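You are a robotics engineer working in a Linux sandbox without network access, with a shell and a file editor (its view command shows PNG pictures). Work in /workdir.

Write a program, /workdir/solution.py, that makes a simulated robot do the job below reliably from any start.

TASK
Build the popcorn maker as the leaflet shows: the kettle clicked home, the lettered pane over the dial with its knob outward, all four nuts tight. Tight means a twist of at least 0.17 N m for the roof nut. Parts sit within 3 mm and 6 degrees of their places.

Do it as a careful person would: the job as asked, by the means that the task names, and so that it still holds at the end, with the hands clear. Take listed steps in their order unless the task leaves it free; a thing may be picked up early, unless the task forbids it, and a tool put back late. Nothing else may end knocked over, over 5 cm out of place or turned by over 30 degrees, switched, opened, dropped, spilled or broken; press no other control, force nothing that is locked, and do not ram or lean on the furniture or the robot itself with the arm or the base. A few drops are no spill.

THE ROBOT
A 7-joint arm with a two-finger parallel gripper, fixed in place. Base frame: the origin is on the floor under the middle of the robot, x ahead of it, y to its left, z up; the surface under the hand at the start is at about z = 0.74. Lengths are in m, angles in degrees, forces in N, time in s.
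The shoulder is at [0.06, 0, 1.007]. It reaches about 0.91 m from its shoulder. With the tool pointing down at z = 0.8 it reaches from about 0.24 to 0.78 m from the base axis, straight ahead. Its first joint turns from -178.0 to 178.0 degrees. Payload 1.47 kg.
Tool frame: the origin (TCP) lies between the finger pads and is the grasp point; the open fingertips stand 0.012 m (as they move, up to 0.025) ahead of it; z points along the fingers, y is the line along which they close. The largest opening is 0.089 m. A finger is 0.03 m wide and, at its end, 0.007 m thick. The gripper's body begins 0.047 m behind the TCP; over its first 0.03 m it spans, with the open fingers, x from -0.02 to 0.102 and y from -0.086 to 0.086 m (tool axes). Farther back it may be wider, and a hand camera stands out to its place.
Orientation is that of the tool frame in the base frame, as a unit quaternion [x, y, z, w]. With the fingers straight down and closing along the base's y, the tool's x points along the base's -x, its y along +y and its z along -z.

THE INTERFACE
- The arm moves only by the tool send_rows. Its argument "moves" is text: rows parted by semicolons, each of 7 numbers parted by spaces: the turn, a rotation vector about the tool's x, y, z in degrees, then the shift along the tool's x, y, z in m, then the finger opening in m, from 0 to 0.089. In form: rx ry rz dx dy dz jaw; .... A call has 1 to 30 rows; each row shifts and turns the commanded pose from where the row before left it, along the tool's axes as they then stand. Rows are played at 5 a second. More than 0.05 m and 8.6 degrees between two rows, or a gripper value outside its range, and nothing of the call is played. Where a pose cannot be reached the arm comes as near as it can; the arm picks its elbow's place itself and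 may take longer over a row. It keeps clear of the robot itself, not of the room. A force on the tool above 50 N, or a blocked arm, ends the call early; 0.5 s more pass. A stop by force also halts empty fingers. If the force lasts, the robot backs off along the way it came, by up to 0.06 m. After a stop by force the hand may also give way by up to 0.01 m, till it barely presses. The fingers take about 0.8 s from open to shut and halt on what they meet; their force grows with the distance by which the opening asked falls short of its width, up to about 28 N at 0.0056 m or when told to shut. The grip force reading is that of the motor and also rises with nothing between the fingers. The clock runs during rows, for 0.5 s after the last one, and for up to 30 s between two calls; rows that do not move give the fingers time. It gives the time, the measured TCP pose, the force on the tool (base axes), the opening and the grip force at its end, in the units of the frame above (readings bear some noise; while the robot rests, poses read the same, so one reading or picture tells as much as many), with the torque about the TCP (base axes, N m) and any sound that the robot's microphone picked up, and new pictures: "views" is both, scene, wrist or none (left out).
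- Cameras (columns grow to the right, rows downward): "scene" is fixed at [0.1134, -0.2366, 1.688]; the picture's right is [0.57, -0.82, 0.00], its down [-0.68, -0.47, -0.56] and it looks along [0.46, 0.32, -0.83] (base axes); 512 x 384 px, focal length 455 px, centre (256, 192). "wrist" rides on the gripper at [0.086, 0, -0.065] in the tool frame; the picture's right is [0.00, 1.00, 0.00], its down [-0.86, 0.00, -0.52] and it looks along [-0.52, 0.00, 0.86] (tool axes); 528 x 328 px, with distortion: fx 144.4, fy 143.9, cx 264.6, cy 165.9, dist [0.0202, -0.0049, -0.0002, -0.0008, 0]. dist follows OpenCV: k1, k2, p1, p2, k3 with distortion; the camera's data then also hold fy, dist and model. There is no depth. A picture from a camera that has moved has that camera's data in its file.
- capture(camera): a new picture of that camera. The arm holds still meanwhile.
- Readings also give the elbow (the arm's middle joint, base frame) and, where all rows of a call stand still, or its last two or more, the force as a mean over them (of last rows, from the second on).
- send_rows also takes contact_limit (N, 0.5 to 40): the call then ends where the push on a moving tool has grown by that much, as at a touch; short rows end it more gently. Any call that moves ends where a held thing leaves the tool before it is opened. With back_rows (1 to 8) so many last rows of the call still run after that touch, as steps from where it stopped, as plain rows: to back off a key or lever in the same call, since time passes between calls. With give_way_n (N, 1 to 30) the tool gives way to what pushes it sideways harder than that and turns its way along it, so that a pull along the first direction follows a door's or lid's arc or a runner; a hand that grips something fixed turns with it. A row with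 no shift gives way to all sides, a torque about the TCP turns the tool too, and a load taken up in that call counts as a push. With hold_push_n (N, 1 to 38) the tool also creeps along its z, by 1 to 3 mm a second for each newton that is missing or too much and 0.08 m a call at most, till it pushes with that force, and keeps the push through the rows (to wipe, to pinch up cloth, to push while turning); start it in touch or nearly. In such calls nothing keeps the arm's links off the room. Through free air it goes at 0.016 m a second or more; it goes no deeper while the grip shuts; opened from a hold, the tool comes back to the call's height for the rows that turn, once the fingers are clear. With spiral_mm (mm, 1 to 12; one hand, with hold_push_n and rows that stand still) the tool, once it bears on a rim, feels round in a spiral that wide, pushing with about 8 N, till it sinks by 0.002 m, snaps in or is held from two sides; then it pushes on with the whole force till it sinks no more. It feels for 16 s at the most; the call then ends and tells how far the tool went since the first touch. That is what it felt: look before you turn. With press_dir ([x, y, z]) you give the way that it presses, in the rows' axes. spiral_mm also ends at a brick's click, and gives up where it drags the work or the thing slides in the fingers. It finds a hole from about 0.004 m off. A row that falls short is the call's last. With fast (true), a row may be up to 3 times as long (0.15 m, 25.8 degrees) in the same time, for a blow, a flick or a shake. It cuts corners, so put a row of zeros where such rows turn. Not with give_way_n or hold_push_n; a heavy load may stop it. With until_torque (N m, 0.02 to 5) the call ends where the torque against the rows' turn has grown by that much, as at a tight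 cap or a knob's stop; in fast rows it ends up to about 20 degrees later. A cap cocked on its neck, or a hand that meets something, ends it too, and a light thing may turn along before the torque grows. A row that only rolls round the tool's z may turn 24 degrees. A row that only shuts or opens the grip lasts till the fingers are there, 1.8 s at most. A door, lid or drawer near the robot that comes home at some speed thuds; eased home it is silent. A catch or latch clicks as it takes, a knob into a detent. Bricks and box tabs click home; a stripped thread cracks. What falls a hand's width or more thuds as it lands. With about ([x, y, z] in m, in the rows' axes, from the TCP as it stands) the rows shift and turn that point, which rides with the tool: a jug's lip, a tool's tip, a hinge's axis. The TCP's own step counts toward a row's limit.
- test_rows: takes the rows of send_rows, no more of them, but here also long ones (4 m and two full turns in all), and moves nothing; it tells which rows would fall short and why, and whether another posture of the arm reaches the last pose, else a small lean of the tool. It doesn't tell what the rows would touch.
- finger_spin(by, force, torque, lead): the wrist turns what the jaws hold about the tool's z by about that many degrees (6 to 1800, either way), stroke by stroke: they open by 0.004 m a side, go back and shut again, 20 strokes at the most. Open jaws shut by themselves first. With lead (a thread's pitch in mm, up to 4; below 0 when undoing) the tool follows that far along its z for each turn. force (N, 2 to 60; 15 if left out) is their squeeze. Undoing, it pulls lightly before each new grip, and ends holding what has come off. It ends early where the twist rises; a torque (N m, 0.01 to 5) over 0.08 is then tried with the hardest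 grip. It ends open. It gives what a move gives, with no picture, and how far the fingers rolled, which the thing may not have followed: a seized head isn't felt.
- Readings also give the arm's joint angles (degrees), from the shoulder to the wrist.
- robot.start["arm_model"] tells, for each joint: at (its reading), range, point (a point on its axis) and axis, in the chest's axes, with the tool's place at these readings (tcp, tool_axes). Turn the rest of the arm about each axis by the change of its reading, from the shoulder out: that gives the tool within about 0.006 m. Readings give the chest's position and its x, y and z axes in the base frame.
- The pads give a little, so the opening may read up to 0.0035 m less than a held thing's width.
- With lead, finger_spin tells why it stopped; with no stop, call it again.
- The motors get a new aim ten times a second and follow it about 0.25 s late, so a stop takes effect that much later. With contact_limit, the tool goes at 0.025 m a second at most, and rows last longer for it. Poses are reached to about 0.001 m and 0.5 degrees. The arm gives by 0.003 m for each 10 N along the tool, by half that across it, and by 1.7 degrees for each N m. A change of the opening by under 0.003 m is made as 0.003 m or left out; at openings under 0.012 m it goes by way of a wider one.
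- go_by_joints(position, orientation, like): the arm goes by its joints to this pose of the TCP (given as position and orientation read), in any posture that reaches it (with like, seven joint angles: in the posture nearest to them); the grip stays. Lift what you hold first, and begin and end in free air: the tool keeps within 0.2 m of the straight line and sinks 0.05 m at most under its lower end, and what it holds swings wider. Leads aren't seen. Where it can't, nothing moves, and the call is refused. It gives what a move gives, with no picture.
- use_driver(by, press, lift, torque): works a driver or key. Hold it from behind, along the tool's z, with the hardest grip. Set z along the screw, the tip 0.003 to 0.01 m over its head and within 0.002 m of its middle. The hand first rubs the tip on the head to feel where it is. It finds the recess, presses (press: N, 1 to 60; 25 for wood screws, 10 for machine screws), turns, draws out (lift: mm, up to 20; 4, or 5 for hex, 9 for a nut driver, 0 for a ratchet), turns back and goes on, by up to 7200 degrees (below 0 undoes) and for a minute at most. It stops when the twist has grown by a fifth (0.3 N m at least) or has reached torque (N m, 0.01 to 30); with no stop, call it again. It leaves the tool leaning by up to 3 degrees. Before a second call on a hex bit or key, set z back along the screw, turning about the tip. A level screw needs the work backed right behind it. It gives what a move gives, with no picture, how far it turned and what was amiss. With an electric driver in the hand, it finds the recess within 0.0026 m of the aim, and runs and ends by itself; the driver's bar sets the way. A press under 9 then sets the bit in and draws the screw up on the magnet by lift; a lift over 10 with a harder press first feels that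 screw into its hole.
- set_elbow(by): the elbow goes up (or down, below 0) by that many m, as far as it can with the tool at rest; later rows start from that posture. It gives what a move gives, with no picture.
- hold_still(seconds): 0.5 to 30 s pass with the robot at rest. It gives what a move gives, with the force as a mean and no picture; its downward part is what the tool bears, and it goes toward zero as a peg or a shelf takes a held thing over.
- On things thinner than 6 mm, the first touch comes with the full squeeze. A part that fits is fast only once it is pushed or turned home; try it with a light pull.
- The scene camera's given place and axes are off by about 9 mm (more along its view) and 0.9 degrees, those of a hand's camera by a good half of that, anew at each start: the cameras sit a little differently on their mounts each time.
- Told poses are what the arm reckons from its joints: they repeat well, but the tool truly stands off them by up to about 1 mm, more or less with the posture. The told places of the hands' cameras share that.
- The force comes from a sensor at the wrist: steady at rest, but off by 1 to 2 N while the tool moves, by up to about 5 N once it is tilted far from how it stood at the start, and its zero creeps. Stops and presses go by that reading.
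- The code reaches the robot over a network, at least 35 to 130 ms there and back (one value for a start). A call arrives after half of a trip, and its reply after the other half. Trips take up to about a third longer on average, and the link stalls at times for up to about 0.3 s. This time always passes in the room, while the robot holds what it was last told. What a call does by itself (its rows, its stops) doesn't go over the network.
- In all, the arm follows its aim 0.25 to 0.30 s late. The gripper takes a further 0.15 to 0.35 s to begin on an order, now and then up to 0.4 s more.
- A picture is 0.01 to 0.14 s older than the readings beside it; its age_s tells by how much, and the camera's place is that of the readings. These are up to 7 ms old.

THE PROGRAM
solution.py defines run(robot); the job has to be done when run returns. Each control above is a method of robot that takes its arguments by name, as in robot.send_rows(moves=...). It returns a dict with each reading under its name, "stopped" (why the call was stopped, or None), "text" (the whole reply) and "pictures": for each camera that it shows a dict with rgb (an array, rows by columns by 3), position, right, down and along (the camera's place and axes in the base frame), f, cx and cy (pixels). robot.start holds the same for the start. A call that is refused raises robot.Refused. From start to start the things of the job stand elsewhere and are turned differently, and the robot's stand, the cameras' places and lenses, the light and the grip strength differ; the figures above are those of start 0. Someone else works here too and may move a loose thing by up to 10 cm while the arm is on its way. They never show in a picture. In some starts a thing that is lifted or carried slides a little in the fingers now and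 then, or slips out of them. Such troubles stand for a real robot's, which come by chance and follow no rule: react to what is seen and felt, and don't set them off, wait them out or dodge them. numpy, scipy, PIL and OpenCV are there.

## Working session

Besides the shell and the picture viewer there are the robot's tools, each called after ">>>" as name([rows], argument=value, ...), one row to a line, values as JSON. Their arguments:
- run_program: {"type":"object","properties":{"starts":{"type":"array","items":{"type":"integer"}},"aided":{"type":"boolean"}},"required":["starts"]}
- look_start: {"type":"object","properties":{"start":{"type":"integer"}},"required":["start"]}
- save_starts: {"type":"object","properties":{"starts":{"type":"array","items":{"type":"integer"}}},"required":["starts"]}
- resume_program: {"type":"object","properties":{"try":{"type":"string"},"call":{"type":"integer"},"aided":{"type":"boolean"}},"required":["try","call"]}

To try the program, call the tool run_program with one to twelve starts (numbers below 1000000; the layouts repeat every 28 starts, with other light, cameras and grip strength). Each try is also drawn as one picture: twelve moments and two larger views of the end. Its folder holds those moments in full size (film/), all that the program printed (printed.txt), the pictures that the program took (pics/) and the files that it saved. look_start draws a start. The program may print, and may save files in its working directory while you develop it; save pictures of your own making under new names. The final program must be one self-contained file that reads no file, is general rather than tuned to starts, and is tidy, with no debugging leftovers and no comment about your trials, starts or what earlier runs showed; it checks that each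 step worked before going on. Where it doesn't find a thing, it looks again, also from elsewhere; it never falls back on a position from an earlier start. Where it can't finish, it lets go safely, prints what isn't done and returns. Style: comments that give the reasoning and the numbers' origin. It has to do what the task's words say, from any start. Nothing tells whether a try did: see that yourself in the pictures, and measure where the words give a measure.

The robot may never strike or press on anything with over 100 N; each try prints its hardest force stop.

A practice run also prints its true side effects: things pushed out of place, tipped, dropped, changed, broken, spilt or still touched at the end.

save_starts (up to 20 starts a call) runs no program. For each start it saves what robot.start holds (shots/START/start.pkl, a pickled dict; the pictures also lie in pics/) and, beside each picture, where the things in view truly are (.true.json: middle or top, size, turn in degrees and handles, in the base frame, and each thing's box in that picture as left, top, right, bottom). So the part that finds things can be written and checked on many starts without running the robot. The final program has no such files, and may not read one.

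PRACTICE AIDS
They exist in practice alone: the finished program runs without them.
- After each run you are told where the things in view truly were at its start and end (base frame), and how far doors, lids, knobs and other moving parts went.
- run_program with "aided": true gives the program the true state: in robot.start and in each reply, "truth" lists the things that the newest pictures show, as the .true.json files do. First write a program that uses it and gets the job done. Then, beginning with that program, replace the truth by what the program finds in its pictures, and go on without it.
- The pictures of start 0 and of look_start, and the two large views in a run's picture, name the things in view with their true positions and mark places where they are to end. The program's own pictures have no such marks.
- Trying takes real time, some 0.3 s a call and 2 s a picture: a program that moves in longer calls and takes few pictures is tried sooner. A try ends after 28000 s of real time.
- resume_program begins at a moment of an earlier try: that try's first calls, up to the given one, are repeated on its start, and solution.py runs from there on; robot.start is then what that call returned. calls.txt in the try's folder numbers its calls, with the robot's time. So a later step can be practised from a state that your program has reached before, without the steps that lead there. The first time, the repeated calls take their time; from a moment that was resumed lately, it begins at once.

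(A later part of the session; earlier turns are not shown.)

```bash
cd /workdir && cat dev/p1_head.py dev/p2_arm.py
```

```text
"""Builds the popcorn maker in the order of its leaflet.

The hand camera is calibrated on the maker's base. Every part is then found, measured by
fitting its known edges to close pictures, gripped, measured again in the fingers, felt into
its place, and checked there.

Lengths are in m, angles in degrees, forces in N. The sizes of the parts and of the hand were
measured in calibrated pictures; the other figures of the robot come from its description.
"""
import itertools

import cv2
import numpy as np
from scipy import ndimage
from scipy.spatial.transform import Rotation

#<dev
import json as _json, os as _os, time as _time
cv2.setNumThreads(1)
np.set_printoptions(precision=4, suppress=True, linewidth=200)
_DEV = {'t': 0.0, 'n': 0, 'pic': 0, 'call': 0, 'on': True}
_KEYS = {'time','position','orientation','ft_force','ft_torque','finger_gap','gripper_force','joint angles','elbow','chest position','chest axes','stopped','text','pictures','truth','taken','mean force',"joints allow a turn about the tool's z of"}
def log(*a):
    line = ' '.join(f'{x:.4f}' if isinstance(x, float) else str(x) for x in a)
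    if not _DEV['on']:
        print(line); return
    with open('log.txt', 'a') as f:
        f.write(f"[{_DEV['t']:.0f}s c{_DEV['call']} p{_DEV['pic']}] {line}\n")
def dbg(name, view, E, size=300, pad=14):
    if len(E) == 0 or _DEV.get('nodbg'): return
    uv = view.project(E[:, :3]); lo, hi = uv.min(0) - pad, uv.max(0) + pad
    c = (lo + hi) / 2; s = size / min(500, (hi - lo).max())
    M = np.array([[s, 0, size / 2 - s * c[0]], [0, s, size / 2 - s * c[1]]])
    im = cv2.warpAffine(np.ascontiguousarray(view.rgb[..., ::-1]).astype(np.uint8), M, (size, size), flags=cv2.INTER_CUBIC)
    for p in uv @ M[:, :2].T + M[:, 2]:
        if abs(p).max() < 2000: cv2.circle(im, (int(p[0] * 8), int(p[1] * 8)), 6, (0, 255, 0), -1, cv2.LINE_AA, 3)
    _DEV['n'] += 1
    cv2.putText(im, f"{_DEV['n']} p{getattr(view,'number',0)} {name}", (2, 12), 0, 0.42, (255, 0, 255), 1, cv2.LINE_AA)
    if _DEV['on']: cv2.imwrite(f"dbg_{_DEV['n']:03d}.jpg", im)
    else: _DEV.setdefault('ims', []).append(im)
#>dev

# ---------------------------------------------------------------------------- geometry

X, Y, Z = np.eye(3)
DOWN = np.diag([1.0, -1.0, -1.0])  # fingers down, the camera on the side away from the robot


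class Failed(Exception):
    """A step did not work."""


def turn(vector):
    """The rotation matrix of a rotation vector in degrees."""
    return cv2.Rodrigues(np.radians(np.asarray(vector, float)))[0]


def rotvec(matrix):
    return Rotation.from_matrix(matrix).as_rotvec(degrees=True)


def unit(vector):
    return vector / max(np.linalg.norm(vector), 1e-12)


def level(heading):
    """The level unit vector that points along a heading."""
    return np.array([np.cos(np.radians(heading)), np.sin(np.radians(heading)), 0.0])


def heading_of(vector):
    return np.degrees(np.arctan2(vector[1], vector[0]))


def wrap(angle, period=360.0):
    return (angle + period / 2) % period - period / 2


def tipping(axis):
    """The shortest rotation, as a vector, that takes the vertical to this axis."""
    return unit(np.cross(Z, axis)) * np.degrees(np.arccos(np.clip(axis[2], -1, 1)))


def flat_distance(a, b):
    return np.linalg.norm((np.asarray(a) - b)[..., :2], axis=-1)


class Pose:
    """A position p and a rotation matrix R; a @ b chains two poses."""

    def __init__(self, p=(0, 0, 0), R=None):
        self.p = np.array(p, float)
        self.R = np.eye(3) if R is None else R

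    def __matmul__(self, other):
        return Pose(self(other.p), self.R @ other.R)

    def __call__(self, points):
        return np.asarray(points, float) @ self.R.T + self.p

    def __add__(self, shift):
        return Pose(self.p + shift, self.R)

    def inverse(self):
        return Pose(-self.p @ self.R, self.R.T)

    def at_height(self, z):
        return self + (z - self.p[2]) * Z

    @property
    def yaw(self):
        return heading_of(self.R[:, 0])

    @property
    def tilt(self):
        return np.degrees(np.arccos(np.clip(self.R[2, 2], -1, 1)))
    #<dev
    def __repr__(self):
        return f'<{self.p[0]:.4f} {self.p[1]:.4f} {self.p[2]:.4f} yaw {self.yaw:.1f} tilt {self.tilt:.1f}>'
    #>dev


def upright(p, yaw=0.0):
    return Pose(p, turn(yaw * Z))


def hand_axes(heading, lean=0.0):
    """Tool axes with the camera toward `heading`; a lean above 0 swings the fingers that way."""
    return turn(heading * Z) @ turn(-lean * Y) @ DOWN


# ---------------------------------------------------------------------------- the arm

SHOULDER = np.array([0.06, 0.0, 1.007])
CAMERA = Pose((0.086, 0.0, -0.065), turn(-31.15 * Y) @ turn(90 * Z))  # in the tool frame
OPEN = 0.089


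def tip_length(gap):
    """How far the fingertips stand ahead of the TCP: they swing on links 0.055 m long."""
    return np.sqrt(0.055 ** 2 - (gap / 2 - 0.009) ** 2) - 0.030


def hand_boxes(gap):
    """Boxes round the hand and wrist in the tool frame, as [box, low or high corner, axis]."""
    tip, half = tip_length(gap), gap / 2
    boxes = [((-0.021, -0.048, -0.077), (0.021, 0.048, -0.047)),  # front of the body
             ((-0.037, -0.050, -0.150), (0.037, 0.050, -0.077)),  # body
             ((-0.048, -0.048, -0.270), (0.048, 0.048, -0.150)),  # wrist
             ((0.069, -0.015, -0.095), (0.103, 0.015, -0.049)),   # camera
             ((0.030, -0.005, -0.125), (0.075, 0.005, -0.075)),   # its stalk
             ((-0.062, -0.018, -0.125), (-0.025, 0.018, -0.081))]  # housing opposite it
    finger = [((-0.015, half, tip - 0.026), (0.015, half + 0.007, tip)),
              ((-0.005, half, tip - 0.026), (0.005, half + 0.014, tip - 0.007)),  # rib on its back
              ((-0.016, half, tip - 0.060), (0.016, half + 0.016, tip - 0.026)),
              ((-0.016, half / 2, -0.060), (0.016, half + 0.032, tip - 0.046)),
              ((-0.012, 0.030, -0.095), (0.012, 0.058 + 0.32 * gap, -0.045))]
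    boxes += finger + [((a[0], -b[1], a[2]), (b[0], -a[1], b[2])) for a, b in finger]
    return np.array(boxes)


def corners(box):
    return np.array(list(itertools.product(*np.transpose(box))))


def wrist_state(tool):
    """With the elbow on top: the spare reach at a tool pose, and the last two joints' angles.

    From the arm's model: upper arm 0.298 m, forearm 0.351 m with its axis 12.75 degrees below
    that line, and the wrist's centre 0.247 m behind the TCP and 0.076 m aside.
    """
    along = tool.R[:, 2]
    flange = tool.p - SHOULDER - 0.247 * along
    forearm = unit(flange)
    for _ in range(3):
        aside = unit(forearm - (forearm @ along) * along)
        wrist = flange - 0.076 * aside
        length = np.linalg.norm(wrist)
        bend = np.arccos(min(1, (length ** 2 + 0.351 ** 2 - 0.298 ** 2) / (2 * length * 0.351)))
        pitch = np.arcsin(wrist[2] / length) - bend - np.radians(12.75)
        forearm = np.cos(pitch) * unit(wrist * (1, 1, 0)) + np.sin(pitch) * Z
    return (0.649 - length, np.degrees(np.arccos(np.clip(forearm @ along, -1, 1))),
            np.degrees(np.arctan2(-aside @ tool.R[:, 1], aside @ tool.R[:, 0])))


def reachable(tool):
    """Neither stretched nor folded flat, the wrist bent, and clear of its stops at 175."""
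    spare, bend, roll = wrist_state(tool)
    folded = bend < 15 or tool.R[:, 2] @ level(heading_of(tool.p)) > 0.3 and spare > 0.36
    return 0.008 < spare < 0.48 and abs(roll) < 150 and not folded


def between(a, b, step, turn_step=8.0):
    """Poses on a straight line from a to b; the hand never rolls through its joint's stop."""
    def split(tool):
        tip = tipping(-tool.R[:, 2])
        roll = heading_of((turn(-tip) @ tool.R)[:, 0])
        azimuth = heading_of(tool.p)
        return tip, azimuth + wrap(roll - azimuth)

    (tip_a, roll_a), (tip_b, roll_b) = split(a), split(b)
    angle = np.hypot(np.linalg.norm(tip_b - tip_a), roll_b - roll_a) * 1.05
    count = max(1, int(np.ceil(max(np.linalg.norm(b.p - a.p) / step, angle / turn_step))))
    return [Pose(a.p + s * (b.p - a.p),
                 turn(tip_a + s * (tip_b - tip_a)) @ hand_axes(roll_a + s * (roll_b - roll_a)))
            for s in np.arange(1, count + 1) / count]


class Arm:
    """Moves the tool by poses in the base frame.

    Rows add to the robot's own aim, which it does not report. `aim` is our reckoning of it.
    """

    def __init__(self, robot):
        self.robot = robot
        self.jaw = min(OPEN, robot.start["finger_gap"])
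        self.loaded = False  # whether the fingers are meant to be holding something
        self.sounds = []
        self._read(robot.start)
        self._resync()

    def _read(self, reply):
        self.reply = reply
        self.tool = Pose(reply["position"], Rotation.from_quat(reply["orientation"]).as_matrix())
        self.gap = reply["finger_gap"]
        self.force = np.array(reply["ft_force"])
        self.stopped = reply["stopped"]
        self.sounds.append(str(reply.get("heard")))
        _DEV['t'] = reply['time']  #dev

    def _resync(self):
        self.aim, self.arrivals = self.tool, 1

    def call(self, name, **arguments):
        """Calls a control that leaves the robot's aim where the tool ends."""
        _DEV['call'] += 1  #dev
        self._read(getattr(self.robot, name)(**arguments))
        log(name, {k: v for k, v in arguments.items() if k != 'moves'}, self.tool, 'gap', self.gap, 'F', self.force, '|', self.stopped and self.stopped[:90], '|', ' / '.join(l for l in self.reply['text'].split('\n') if l.split(':')[0] not in ('time', 'position', 'orientation', 'ft_force', 'finger_gap', 'gripper_force', 'joint angles', 'elbow', 'chest position', 'chest axes', 'stopped') and not l.startswith(('joints allow','stopped in'))))  #dev
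        self._resync()
        return self.reply

    def play(self, poses, **options):
        """Sends one row for each pose. True if all of them were played."""
        for first in range(0, len(poses), 30):
            rows = []
            for pose in poses[first:first + 30]:
                move = self.aim.inverse() @ pose
                rows.append(" ".join(f"{v:.5f}" for v in (*rotvec(move.R), *move.p, self.jaw)))
                self.aim = pose
            _DEV['call'] += 1  #dev
            self._read(self.robot.send_rows(moves="; ".join(rows), **options))
            if 'hold_push_n' in options or 'give_way_n' in options or self.stopped or set(self.reply) - _KEYS: log('  rows', len(rows), options, 'off', np.round((self.tool.p - self.aim.p) * 1e3, 1), self.tool, 'gap', self.gap, 'F', self.force, '|', self.stopped and self.stopped[:90], '|', ' / '.join(l for l in self.reply['text'].split('\n') if l.split(':')[0] not in ('time', 'position', 'orientation', 'ft_force', 'finger_gap', 'gripper_force', 'joint angles', 'elbow', 'chest position', 'chest axes', 'stopped') and not l.startswith(('joints allow','stopped in'))))  #dev
            if self.stopped or "hold_push_n" in options or "give_way_n" in options:
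                self._resync()
            if self.stopped:
                if self.loaded and "left the tool" in self.stopped:
                    raise Failed("a part slipped out of the fingers")
                return False
        return True

    def push(self, target, step=0.002, **options):
        """A straight move that may meet something. True if it was not stopped."""
        return self.play(between(self.aim, target, step), **options)

    def go(self, *targets, step=0.045, rest=0):
        """Straight moves through free air, checked at the end."""
        for _ in range(3):
            poses = []
            for target in targets:
                poses += between(poses[-1] if poses else self.aim, target, step)
            if not self.play(poses + poses[-1:] * rest):
                if "left the tool" in self.stopped:
                    continue  # empty fingers have only come off something that they touched
                raise Failed(f"a move was stopped: {self.stopped}")
            miss = self.tool.p - self.aim.p
            twist = rotvec(self.tool.R @ self.aim.R.T)
            if np.linalg.norm(miss) < 0.004 and np.linalg.norm(twist) < 1.5:
                # The joints move in steps of about 1.5 mm at the tool, so each arrival is a
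                # noisy reading of the robot's aim: average them.
                self.arrivals = min(self.arrivals + 1, 8)
                self.aim = Pose(self.aim.p + miss / self.arrivals,
                                turn(twist / self.arrivals) @ self.aim.R)
                return
            log('  missed', targets[-1], miss, twist, self.reply['joint angles'])  #dev
            self._resync()
            targets = targets[-1:]
        raise Failed("the arm does not reach a pose")

    def settle(self, target, tolerance=0.0003, point=(0, 0, 0), tries=6):
        """Goes to a pose until a point that rides with the tool is sideways within tolerance.

        A slightly different height puts the joints on other steps, and so gives a new chance.
        """
        nudge = np.zeros(3)
        for attempt in range(tries):
            self.go(target + nudge, step=0.015)
            miss = (self.tool(point) - target(point)) * (1, 1, 0)
            if np.linalg.norm(miss) < tolerance * (1 + attempt / 6):
                break
            nudge = 0.5 * nudge * (1, 1, 0) - 0.6 * miss + 0.0007 * ((attempt + 1) % 3) * Z
        log('  settle', attempt, np.round(miss * 1e3, 2))  #dev

    def grip(self, opening):
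        self.jaw = opening
        self.play([self.aim] * 3)
        log('  grip', opening, '->', self.gap, self.reply['gripper_force'], self.force)  #dev

    def untwist(self, tool):
        """Goes to a pose high in free air, in the plain posture with the elbow on top."""
        _, bend, roll = wrist_state(tool)
        like = [heading_of(tool.p - SHOULDER), -10, 0, 120, 0, bend, roll]
        self.call("go_by_joints", position=tool.p.tolist(),
                  orientation=Rotation.from_matrix(tool.R).as_quat().tolist(),
                  like=[float(angle) for angle in like])
```

```bash
cd /workdir && cat dev/p3_vision.py dev/p4_parts.py
```

```text
# ---------------------------------------------------------------------------- pictures

def colour(rgb, name):
    """How surely pixels have a colour, by the logs of red over green and blue over green.

    These measure about 0.3 and -1.2 on brass, 1.3 and -0.4 on red paint, -0.05 and 0 on the
    mat, 0.3 and -0.5 on wood, and 0.1 and -0.25 on the pale deck and on paper. Light and
    camera shift them by up to 0.07; shade hardly does.
    """
    logs = np.log(rgb.clip(0) + 4)
    red, blue = logs[..., 0] - logs[..., 1], logs[..., 2] - logs[..., 1]

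    def over(value, limit, blur=0.1):
        return np.clip(0.5 + (value - limit) / blur, 0, 1)

    if name == "brass":
        # Wood in deep shade is as yellow as bright brass, but dark brass is yellower still.
        return over(-blue, np.interp(rgb[..., 1], (50, 150), (1.2, 0.72)), 0.2) * over(-red, -0.9)
    if name == "red":
        return over(red, 0.75, 0.3)
    if name == "mat":
        return over(blue - red, -0.15)
    return over(red - blue, 0.1) * over(blue - red, -0.58) * over(logs[..., 1], 4.4, 0.3)


def grain(rgb):
    """Edges as complex numbers: twice the angle across the edge, and a strength up to 1."""
    logs = np.log(rgb.clip(0) + 16)
    slope = cv2.Sobel(logs, -1, 0, 1, scale=1 / 8) + 1j * cv2.Sobel(logs, -1, 1, 0, scale=1 / 8)
    # The wood's own grain changes the logs by up to 0.04 a pixel.
    return (slope ** 2).mean(2) / ((np.abs(slope) ** 2).mean(2) + 0.06 ** 2)


class View:
    """One picture of the hand camera, with its place corrected by the mount's error."""

    def __init__(self, picture, tcp, gap, mount):
        self.rgb = picture["rgb"].astype(np.float32)
        self.focal = np.array([picture["f"], picture["fy"]])
        self.centre = np.array([picture["cx"], picture["cy"]])
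        self.distortion = np.array(picture["dist"], float)
        u, _, vt = np.linalg.svd(np.transpose([picture[k] for k in ("right", "down", "along")]))
        # The camera's axes are told more finely than the tool's, so take those from the
        # picture; the place comes from the arm, so that eye and hand share one frame.
        self.tool = Pose(tcp, u @ vt @ CAMERA.R.T)
        self.told = self.tool @ CAMERA
        self.gap = gap
        self.mount_at(mount)
        self.mask_hand()
        slopes = grain(self.rgb)
        self.grain = np.stack([slopes.real, slopes.imag], -1).astype(np.float32)

    def mount_at(self, mount):
        self.camera = self.told @ Pose(mount[:3], turn(mount[3:]))
        return self

    def mask_hand(self):
        """Marks in `free` the pixels that the hand itself does not cover."""
        self.free = np.zeros(self.rgb.shape[:2], np.uint8)
        self.free[3:-3, 3:-3] = 1
        boxes = hand_boxes(self.gap)
        for box in (boxes[0], *boxes[6:]):
            self.hide(self.tool(corners(box + [[-0.0015], [0.0015]])))
        self.free[285:] = 0  # from this row on there is only the gripper's body

    def hide(self, points):
        hull = cv2.convexHull(np.round(self.project(points)).astype(np.int32))
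        cv2.fillConvexPoly(self.free, hull, 0)

    def project(self, points):
        seen = (np.asarray(points, float) - self.camera.p) @ self.camera.R
        depth = np.maximum(seen[..., 2], 1e-3)
        x, y = seen[..., 0] / depth, seen[..., 1] / depth
        k1, k2, p1, p2, _ = self.distortion
        r = np.minimum(x * x + y * y, 5.0)  # the lens model holds only within the picture
        k = 1 + k1 * r + k2 * r * r
        x, y = np.clip(x, -9, 9), np.clip(y, -9, 9)
        bent = [x * k + 2 * p1 * x * y + p2 * (r + 2 * x * x),
                y * k + 2 * p2 * x * y + p1 * (r + 2 * y * y)]
        return self.centre + self.focal * np.stack(bent, -1)

    def sample(self, pixels, image=None, how=cv2.INTER_CUBIC):
        pixels = np.atleast_2d(pixels).astype(np.float32)
        grid = pixels if pixels.ndim == 3 else pixels[None]
        values = cv2.remap(self.rgb if image is None else image, grid, None, how)
        return values if pixels.ndim == 3 else values[0]

    def shows(self, pixels):
        return self.sample(pixels, self.free, cv2.INTER_NEAREST) > 0


# An edge is an array of samples: place (3), direction (3), and a sign. Seen with the edge
# running ahead, the sign is 1 if its left is the brighter side, -1 if its right is, else 0.

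def line(a, b, count, sign=0):
    a, b = np.array(a, float), np.array(b, float)
    along = (np.arange(count)[:, None] + 0.5) / count
    return np.hstack([a + along * (b - a), np.tile([*unit(b - a), sign], (count, 1))])


def ring(radius, z, count, sign=0, span=(0.0, 360.0)):
    t = np.radians(span[0] + (np.arange(count) + 0.5) / count * (span[1] - span[0]))
    c, s, one = np.cos(t), np.sin(t), np.ones(count)
    return np.stack([radius * c, radius * s, z * one, -s, c, 0 * one, sign * one], 1)


def placed(edges, pose):
    return np.hstack([pose(edges[:, :3]), edges[:, 3:6] @ pose.R.T, edges[:, 6:]])


QUARTERS = [upright((0, 0, 0), yaw) for yaw in (0, 90, 180, 270)]


def fourfold(*edges):
    return np.vstack([placed(np.vstack(edges), quarter) for quarter in QUARTERS])


def square(half, z, count, sign=0, corner=0.0):
    return fourfold(line((half, corner - half, z), (half, half - corner, z), count, sign))


def shifted(edges, x, y):
    return edges + (x, y, 0, 0, 0, 0, 0)


def cylinder(radius, low, high, eye, count, sign=0, flank=3):
    """The outline of an upright cylinder as seen from `eye`."""
    toward, away = heading_of(eye), np.hypot(*eye[:2])
    if away < 1.3 * radius:
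        return ring(radius, high if eye[2] > low else low, count, sign)
    half = np.degrees(np.arccos(radius / away))
    near, far = (low, high) if eye[2] > low else (high, low)
    left, right = radius * level(toward + half), radius * level(toward - half)
    if eye[2] <= low:
        sign = -sign
    return np.vstack([ring(radius, near, count // 2, sign, (toward - half, toward + half)),
                      line(left + near * Z, left + far * Z, flank, sign),
                      ring(radius, far, count // 2, sign, (toward + half, toward + 360 - half)),
                      line(right + far * Z, right + near * Z, flank, sign)])


def in_picture(view, edges):
    """The samples' pixels, and the unit normals there that point to the edge's left."""
    pixels = view.project(edges[:, :3])
    ahead = view.project(edges[:, :3] + 1e-4 * edges[:, 3:6]) - pixels
    ahead /= np.linalg.norm(ahead, axis=1, keepdims=True) + 1e-12
    return pixels, np.stack([ahead[:, 1], -ahead[:, 0]], 1)


def find_edges(view, edges, reach):
    """For each sample, the best colour step within `reach` pixels across it, and its weight."""
    pixels, normals = in_picture(view, edges)
    offsets = np.arange(-reach - 1, reach + 1.01, 0.25)
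    profile = view.sample(pixels[:, None] + offsets[None, :, None] * normals[:, None])
    change, offsets = profile[:, 4:] - profile[:, :-4], offsets[2:-2]
    slope = np.linalg.norm(change, axis=2)
    peaks = np.zeros(slope.shape, bool)
    peaks[:, 2:-2] = (slope[:, 2:-2] >= slope[:, 1:-3]) & (slope[:, 2:-2] > slope[:, 3:-1])
    peaks &= change.sum(2) * edges[:, 6:] >= 0
    best = np.argmax(peaks * np.sqrt(slope) * np.exp(-0.5 * (offsets / reach) ** 2), 1)
    best, each = np.clip(best, 2, len(offsets) - 3), np.arange(len(edges))
    before, top, after = (slope[each, best + k] for k in (-2, 0, 2))
    vertex = 0.25 * np.clip((before - after) / np.minimum(before - 2 * top + after, -1e-6), -2, 2)
    found = pixels + (offsets[best] + vertex)[:, None] * normals
    # Grain alone gives steps of about 3 grey levels a pixel; 15 is a clear edge.
    weight = np.clip((top - 3) / 12, 0, 1) * peaks.any(1)
    shown = view.shows(pixels)
    return found, normals, weight * shown, shown


def fit_edges(model, sigma, reaches):
    """Fits parameters, 0 at first and likely within `sigma`, so that edges match pictures.

    model(x, fresh) gives [(view, edges)]; it may pick other samples only when `fresh`.
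    Returns x and the share of the visible samples that lie on an edge.
    """
    sigma = np.asarray(sigma, float)
    free = np.flatnonzero(sigma)
    x = np.zeros(len(sigma))
    for reach in reaches:
        matches = [find_edges(view, edges, reach) for view, edges in model(x, True)]
        weight, shown = (np.concatenate([match[k] for match in matches]) for k in (2, 3))

        def misses(x):
            return np.concatenate([((view.project(edges[:, :3]) - match[0]) * match[1]).sum(1)
                                   for (view, edges), match in zip(model(x, False), matches)])

        miss = misses(x)
        slopes = np.stack([(misses(x + 1e-3 * sigma * np.eye(len(x))[k]) - miss) * 1e3
                           for k in free], 1)
        step = np.zeros(len(free))
        for _ in range(6):
            # Samples far off count for little; the others are good to about 0.4 pixels.
            w = weight / (1 + ((miss + slopes @ step) / (0.3 * reach)) ** 2) ** 2 / 0.4 ** 2
            step = -np.linalg.solve(slopes.T @ (slopes * w[:, None]) + np.eye(len(free)),
                                    slopes.T @ (w * miss) + x[free] / sigma[free])
        x[free] += step * sigma[free]
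    agree = (np.abs(misses(x)) < 0.7) & (weight > 0.2)
    return x, agree.sum() / max(shown.sum(), 0.3 * len(shown))


def likeness(views, outline, pose, shifts=((0, 0, 0),)):
    """The mean strength of the pictures' edges along an outline, for each shift of its pose."""
    total = count = 0
    for view in views:
        edges = placed(outline(pose.inverse()(view.camera.p)), pose)
        across = (in_picture(view, edges)[1] @ (1j, 1)) ** 2
        pixels = view.project(edges[:, :3] + np.array(shifts)[:, None])
        seen, shown = view.sample(pixels, view.grain, cv2.INTER_LINEAR), view.shows(pixels)
        total += ((seen[..., 0] * across.real + seen[..., 1] * across.imag) * shown).mean(1)
        count += shown.mean(1)
    return total / np.maximum(count, 0.4 * len(views))


def overlap(views, pieces, pose, name):
    """How well the shadow of some convex pieces covers a patch of one colour, from 0 to 1."""
    both = either = 1e-6
    for view in views:
        hulls = [view.project(pose(piece)) for piece in pieces]
        low, high = np.vstack(hulls).min(0), np.vstack(hulls).max(0)
        cell = (high - low).max() / 32
        corner = (low + high) / 2 - 24 * cell
        shadow = np.zeros((48, 48), np.uint8)
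        for hull in hulls:
            points = np.round((hull - corner) / cell * 16).astype(np.int32)
            cv2.fillConvexPoly(shadow, cv2.convexHull(points), 1, shift=4)
        pixels = corner + cell * np.dstack(np.meshgrid(np.arange(48), np.arange(48)))
        patch, shown = colour(view.sample(pixels), name), view.shows(pixels)
        both += (patch * shadow)[shown].sum()
        either += np.maximum(patch, shadow)[shown].sum()
    return both / either


def moved(pose, x, about):
    """The pose shifted by x[:3] and turned by x[3:6] in the frame `about`."""
    return about @ Pose(x[:3], turn(x[3:6])) @ about.inverse() @ pose


def fit_pose(views, outline, pose, sigma, reaches=(3, 2, 1.5, 1.2), about=None):
    """Refines a thing's pose. outline(eye) gives its edges as seen from there, in its frame."""
    about = about or Pose(pose.p)
    samples = []

    def model(x, fresh):
        now = moved(pose, x, about)
        if fresh:
            samples[:] = [outline(now.inverse()(view.camera.p)) for view in views]
        return [(view, placed(edges, now)) for view, edges in zip(views, samples)]

    x, quality = fit_edges(model, sigma, reaches)
    return moved(pose, x, about), quality


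# ---------------------------------------------------------------------------- the parts
# Each part's frame has its origin under its middle, and z up; the base's is on its deck.

TABLE, MAT = 0.740, 0.748
DECK = 0.050        # the deck's height over the mat
ROD = 0.065         # the rods stand this far from the base's middle along both of its axes
ROD_TOP = 0.133     # over the deck


def base_outline(eye):
    return np.vstack([square(0.0823, 0, 16, 1, 0.008),
                      fourfold(shifted(square(0.0102, 0, 3, -1, 0.002), ROD, ROD))])


def catcher_outline(eye):
    return np.vstack([square(0.0502, 0.024, 10, 1, 0.008), ring(0.0201, 0.003, 24)])


def kettle_outline(eye):
    return np.vstack([ring(0.0279, 0.048, 32), ring(0.0248, 0.048, 24),
                      cylinder(0.028, 0, 0.048, eye, 16)])


def lid_outline(eye):
    return np.vstack([ring(0.029, 0.010, 32), cylinder(0.0078, 0.012, 0.023, eye, 16, 0, 2)])


def stirrer_outline(eye):
    edges = [cylinder(0.007, 0.006, 0.032, eye, 12, 0, 5)]
    if eye[2] > 0.040:
        edges += [ring(0.0068, 0.032, 12), ring(0.003, 0.032, 10, -1)]
    side = 0.001 * np.sign(eye[1])
    for end in (-1, 1):
        edges += [line((0.009 * end, y, z), (0.022 * end, y, z), 4)
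                  for y, z in ((-side, 0.008), (side, 0.001))]
    return np.vstack(edges)


def nut_outline(eye):
    edges = [cylinder(0.0124, 0.004, 0.018, eye, 24, 0, 5)]
    if eye[2] > 0.030:
        edges += [ring(0.0124, 0.018, 16), ring(0.003, 0.018, 12, -1)]
    elif eye[2] < -0.010:
        edges += [ring(0.0124, 0.004, 16), ring(0.003, 0, 8, -1), cylinder(0.0065, 0, 0.004, eye, 12, 0, 1)]
    else:
        edges.append(cylinder(0.0065, 0, 0.003, eye, 12, 0, 2))
    return np.vstack(edges)


def post_top(z):
    half, slot, floor = 0.010, 0.0019, 0.0061
    return np.vstack([ring(0.0032, z, 12, -1),
                      fourfold(line((half, -half + 0.001, z), (half, -slot - 0.001, z), 3),
                               line((half, slot + 0.001, z), (half, half - 0.001, z), 3),
                               line((half, -slot, z), (floor, -slot, z), 1),
                               line((floor, -slot, z), (floor, slot, z), 1),
                               line((floor, slot, z), (half, slot, z), 1))])


def post_outline(eye):
    edges = [post_top(0.124)] if eye[2] > 0.124 else []
    for quarter in QUARTERS:
        x, y, _ = quarter.inverse()(eye)
        if x > 0.010:
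            edges.append(placed(line((0.01, -0.009, 0), (0.01, 0.009, 0), 6), quarter))
        if (x > 0.010) != (y > 0.010):
            edges.append(placed(line((0.01, 0.01, 0), (0.01, 0.01, 0.124), 14), quarter))
    return np.vstack(edges)


def roof_outline(eye):
    return np.vstack([square(0.0818, 0.0055, 12, 0, 0.008), square(0.0421, 0.0055, 10, 1, 0.003),
                      fourfold(shifted(ring(0.0034, 0.0055, 8), ROD, ROD))])


def band(low, high, eye):
    """The outline of a pane's coloured band; the pane lies in its frame's x-z plane."""
    side = 1.0 if eye[1] > 0 else -1.0
    near, far, end = 0.0019 * side, -0.0019 * side, 0.0516
    edges = [line((-end, far, high), (end, far, high), 16),
             line((-end, near, low if abs(eye[1]) > 0.008 else high),
                  (end, near, low if abs(eye[1]) > 0.008 else high), 16)]
    for x in (-end, end):
        edges.append(line((x, far, high), (x, near, high), 2))
        if abs(eye[1]) > 0.008:
            edges.append(line((x, near, low), (x, near, high), 4))
    return np.vstack(edges)


def pane_outline(eye):
    return band(0.1025, 0.1157, eye)


def hatch_outline(eye):
    return band(0.0853, 0.1163, eye)


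def rack_outline(eye):
    return np.vstack([line((-0.066, y, 0.013), (0.066, y, 0.013), 20) for y in (-0.007, 0.007)]
                     + [line((x, -0.006, 0.013), (x, 0.006, 0.013), 6) for x in (-0.066, 0.066)])


def spread(low, high, step=0.005):
    return np.linspace(low, high, int(np.ceil((high - low) / step)) + 1)


def tube(radius, low, high):
    count = max(1, int(radius / 0.0008))
    return np.vstack([ring(radius, z, count)[:, :3] for z in spread(low, high)])


def block(half_x, half_y, low, high, step=0.005):
    axes = spread(-half_x, half_x, step), spread(-half_y, half_y, step), spread(low, high, step)
    return np.stack(np.meshgrid(*axes), -1).reshape(-1, 3)


def around(points):
    return np.vstack([quarter(points) for quarter in QUARTERS])


class Grip:
    """A way to hold a part: the tool's pose in the part's frame, and the width it grips."""

    def __init__(self, spot, width, depth, yaw, lean):
        """The pads close on `spot`, with the fingertips `depth` beyond it."""
        axes = hand_axes(yaw, lean)
        self.tool = Pose(spot - (tip_length(width) - depth) * axes[:, 2], axes)
        self.spot, self.width = np.array(spot), width


ROUND, SQUARE, FLAT = range(0, 360, 15), range(0, 360, 90), (0, 180)
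LEANS = (0, 12, 24, 36)


def grips_on(height, width, depth, yaws, leans=LEANS):
    return [Grip(height * Z, width, depth, yaw, lean) for yaw in yaws for lean in leans]


class Sort:
    """What like parts share.

    outline(eye): their edges. body: points that fill them. grips: for fitting them;
    rough_grips: only for moving them about. yaws: turns that leave them the same in their
    place. symmetry: the period and step in which yaws are tried in pictures. tumbles: the
    tilts at which they also come to rest. stroke: how far they slide into their place.
    """

    def __init__(self, name, outline, body, grips=(), rough_grips=(), yaws=ROUND,
                 symmetry=(1, 1), tumbles=(), stroke=0.0):
        self.name, self.outline, self.pieces, self.body = name, outline, body, np.vstack(body)
        self.grips, self.all_grips = grips, [*grips, *rough_grips]
        self.yaws, self.symmetry, self.tumbles, self.stroke = yaws, symmetry, tumbles, stroke
        low, high = self.body.min(0), self.body.max(0)
        self.middle, self.radius, self.height = (low + high) / 2, high[0], high[2]


BASE = Sort("base", base_outline,
            [block(0.082, 0.082, -DECK, 0, 0.012), tube(0.020, 0, 0.028),
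             around(tube(0.002, 0, ROD_TOP) + (ROD, ROD, 0))],
            grips_on(0.016, 0.040, 0.008, SQUARE, (0, 12)), symmetry=(90, 3))
CATCHER = Sort("catcher", catcher_outline,
               [block(0.05, 0.05, 0, 0.003, 0.01), around(block(0.05, 0, 0, 0.024) + 0.0485 * Y)],
               [Grip(quarter((along, 0.0485, 0.016)), 0.003, 0.008, quarter.yaw + yaw, lean)
                for quarter in QUARTERS for along in (-0.015, 0.015)
                for yaw in FLAT for lean in (0, 12)],
               yaws=SQUARE, symmetry=(90, 5), stroke=0.028)
KETTLE = Sort("kettle", kettle_outline, [tube(0.028, 0, 0.048), tube(0.025, 0.02, 0.048)],
              grips_on(0.036, 0.056, 0.008, ROUND, (0, 12)),
              grips_on(0.034, 0.056, 0.006, ROUND, (24, 36, 48)), stroke=0.010)
# Only upright fingers fit into the kettle with the stirrer.
STIRRER = Sort("stirrer", stirrer_outline, [tube(0.007, 0, 0.032), block(0.0225, 0.001, 0, 0.008)],
               grips_on(0.027, 0.014, 0.006, ROUND, [0]),
               grips_on(0.025, 0.014, 0.004, ROUND, (-12, 12, 24)),
               symmetry=(180, 15), tumbles=[90], stroke=0.026)
LID = Sort("lid", lid_outline,
           [tube(radius, 0.010, 0.010) for radius in (0.013, 0.018, 0.023, 0.029)]
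           + [tube(0.024, 0, 0.005), tube(0.008, 0.010, 0.023)],
           grips_on(0.018, 0.016, 0.0055, ROUND, [0]),
           grips_on(0.018, 0.016, 0.003, ROUND, [12]) + grips_on(0.018, 0.016, 0.0005, ROUND, [24]),
           stroke=0.008)
POST = Sort("post", post_outline, [block(0.01, 0.01, 0, 0.124, 0.007)],
            grips_on(0.112, 0.020, 0.010, SQUARE), yaws=SQUARE, symmetry=(90, 10),
            stroke=ROD_TOP + 0.004)
RACK = Sort("rack", rack_outline, [block(0.066, 0.007, 0, 0.013, 0.007)], symmetry=(180, 4))
PANE_BODY = block(0.0585, 0, 0, 0.119, 0.007)
PANE_GRIPS = grips_on(0.109, 0.003, 0.010, FLAT, LEANS + (48,))
PANE = Sort("side pane", pane_outline, [PANE_BODY], PANE_GRIPS, yaws=FLAT, stroke=0.120)
HATCH = Sort("lettered pane", hatch_outline, [PANE_BODY], PANE_GRIPS, yaws=[0], stroke=0.120)
ROOF = Sort("roof", roof_outline,
            [block(0.082, 0.082, 0, 0.0055, 0.01), tube(0.016, 0.017, 0.017),
             tube(0.010, 0.02, 0.038)],
            grips_on(0.031, 0.020, 0.007, ROUND, [0])
            + grips_on(0.031, 0.020, 0.005, ROUND, (12, 24)),
            yaws=SQUARE, symmetry=(90, 3), stroke=0.013)
# A nut on its side is stood up with fingers that lean 39 degrees one way to take it (more, and
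# the camera would touch the table) and 51 the other way to set it down. If its top faces the
# robot, it is first turned round with upright fingers.
NUT = Sort("nut", nut_outline, [tube(0.0125, 0.004, 0.018), tube(0.0065, 0, 0.004)],
           grips_on(0.012, 0.025, 0.006, ROUND, [0]) + grips_on(0.012, 0.025, 0.003, ROUND, [0]),
           [Grip((0, -0.0013, 0.0133), 0.025, 0, 270, 51)]
           + grips_on(0.012, 0.025, 0.003, ROUND, (-20, 20))
           + grips_on(0.011, 0.025, 0.008, (90, 270), (-90, 90)),
           tumbles=(38, 90), stroke=0.008)

SMALL = (NUT, STIRRER)  # both of brass, and alike from afar
PANES = (PANE, HATCH)


class Part:
    def __init__(self, sort, pose):
        self.sort, self.pose, self.built = sort, pose, False
        self.certainty = 0.0  # that it is of this sort

    def points(self):
        return self.pose(self.sort.body)

    def middle(self):
        return self.pose(self.sort.middle)
```

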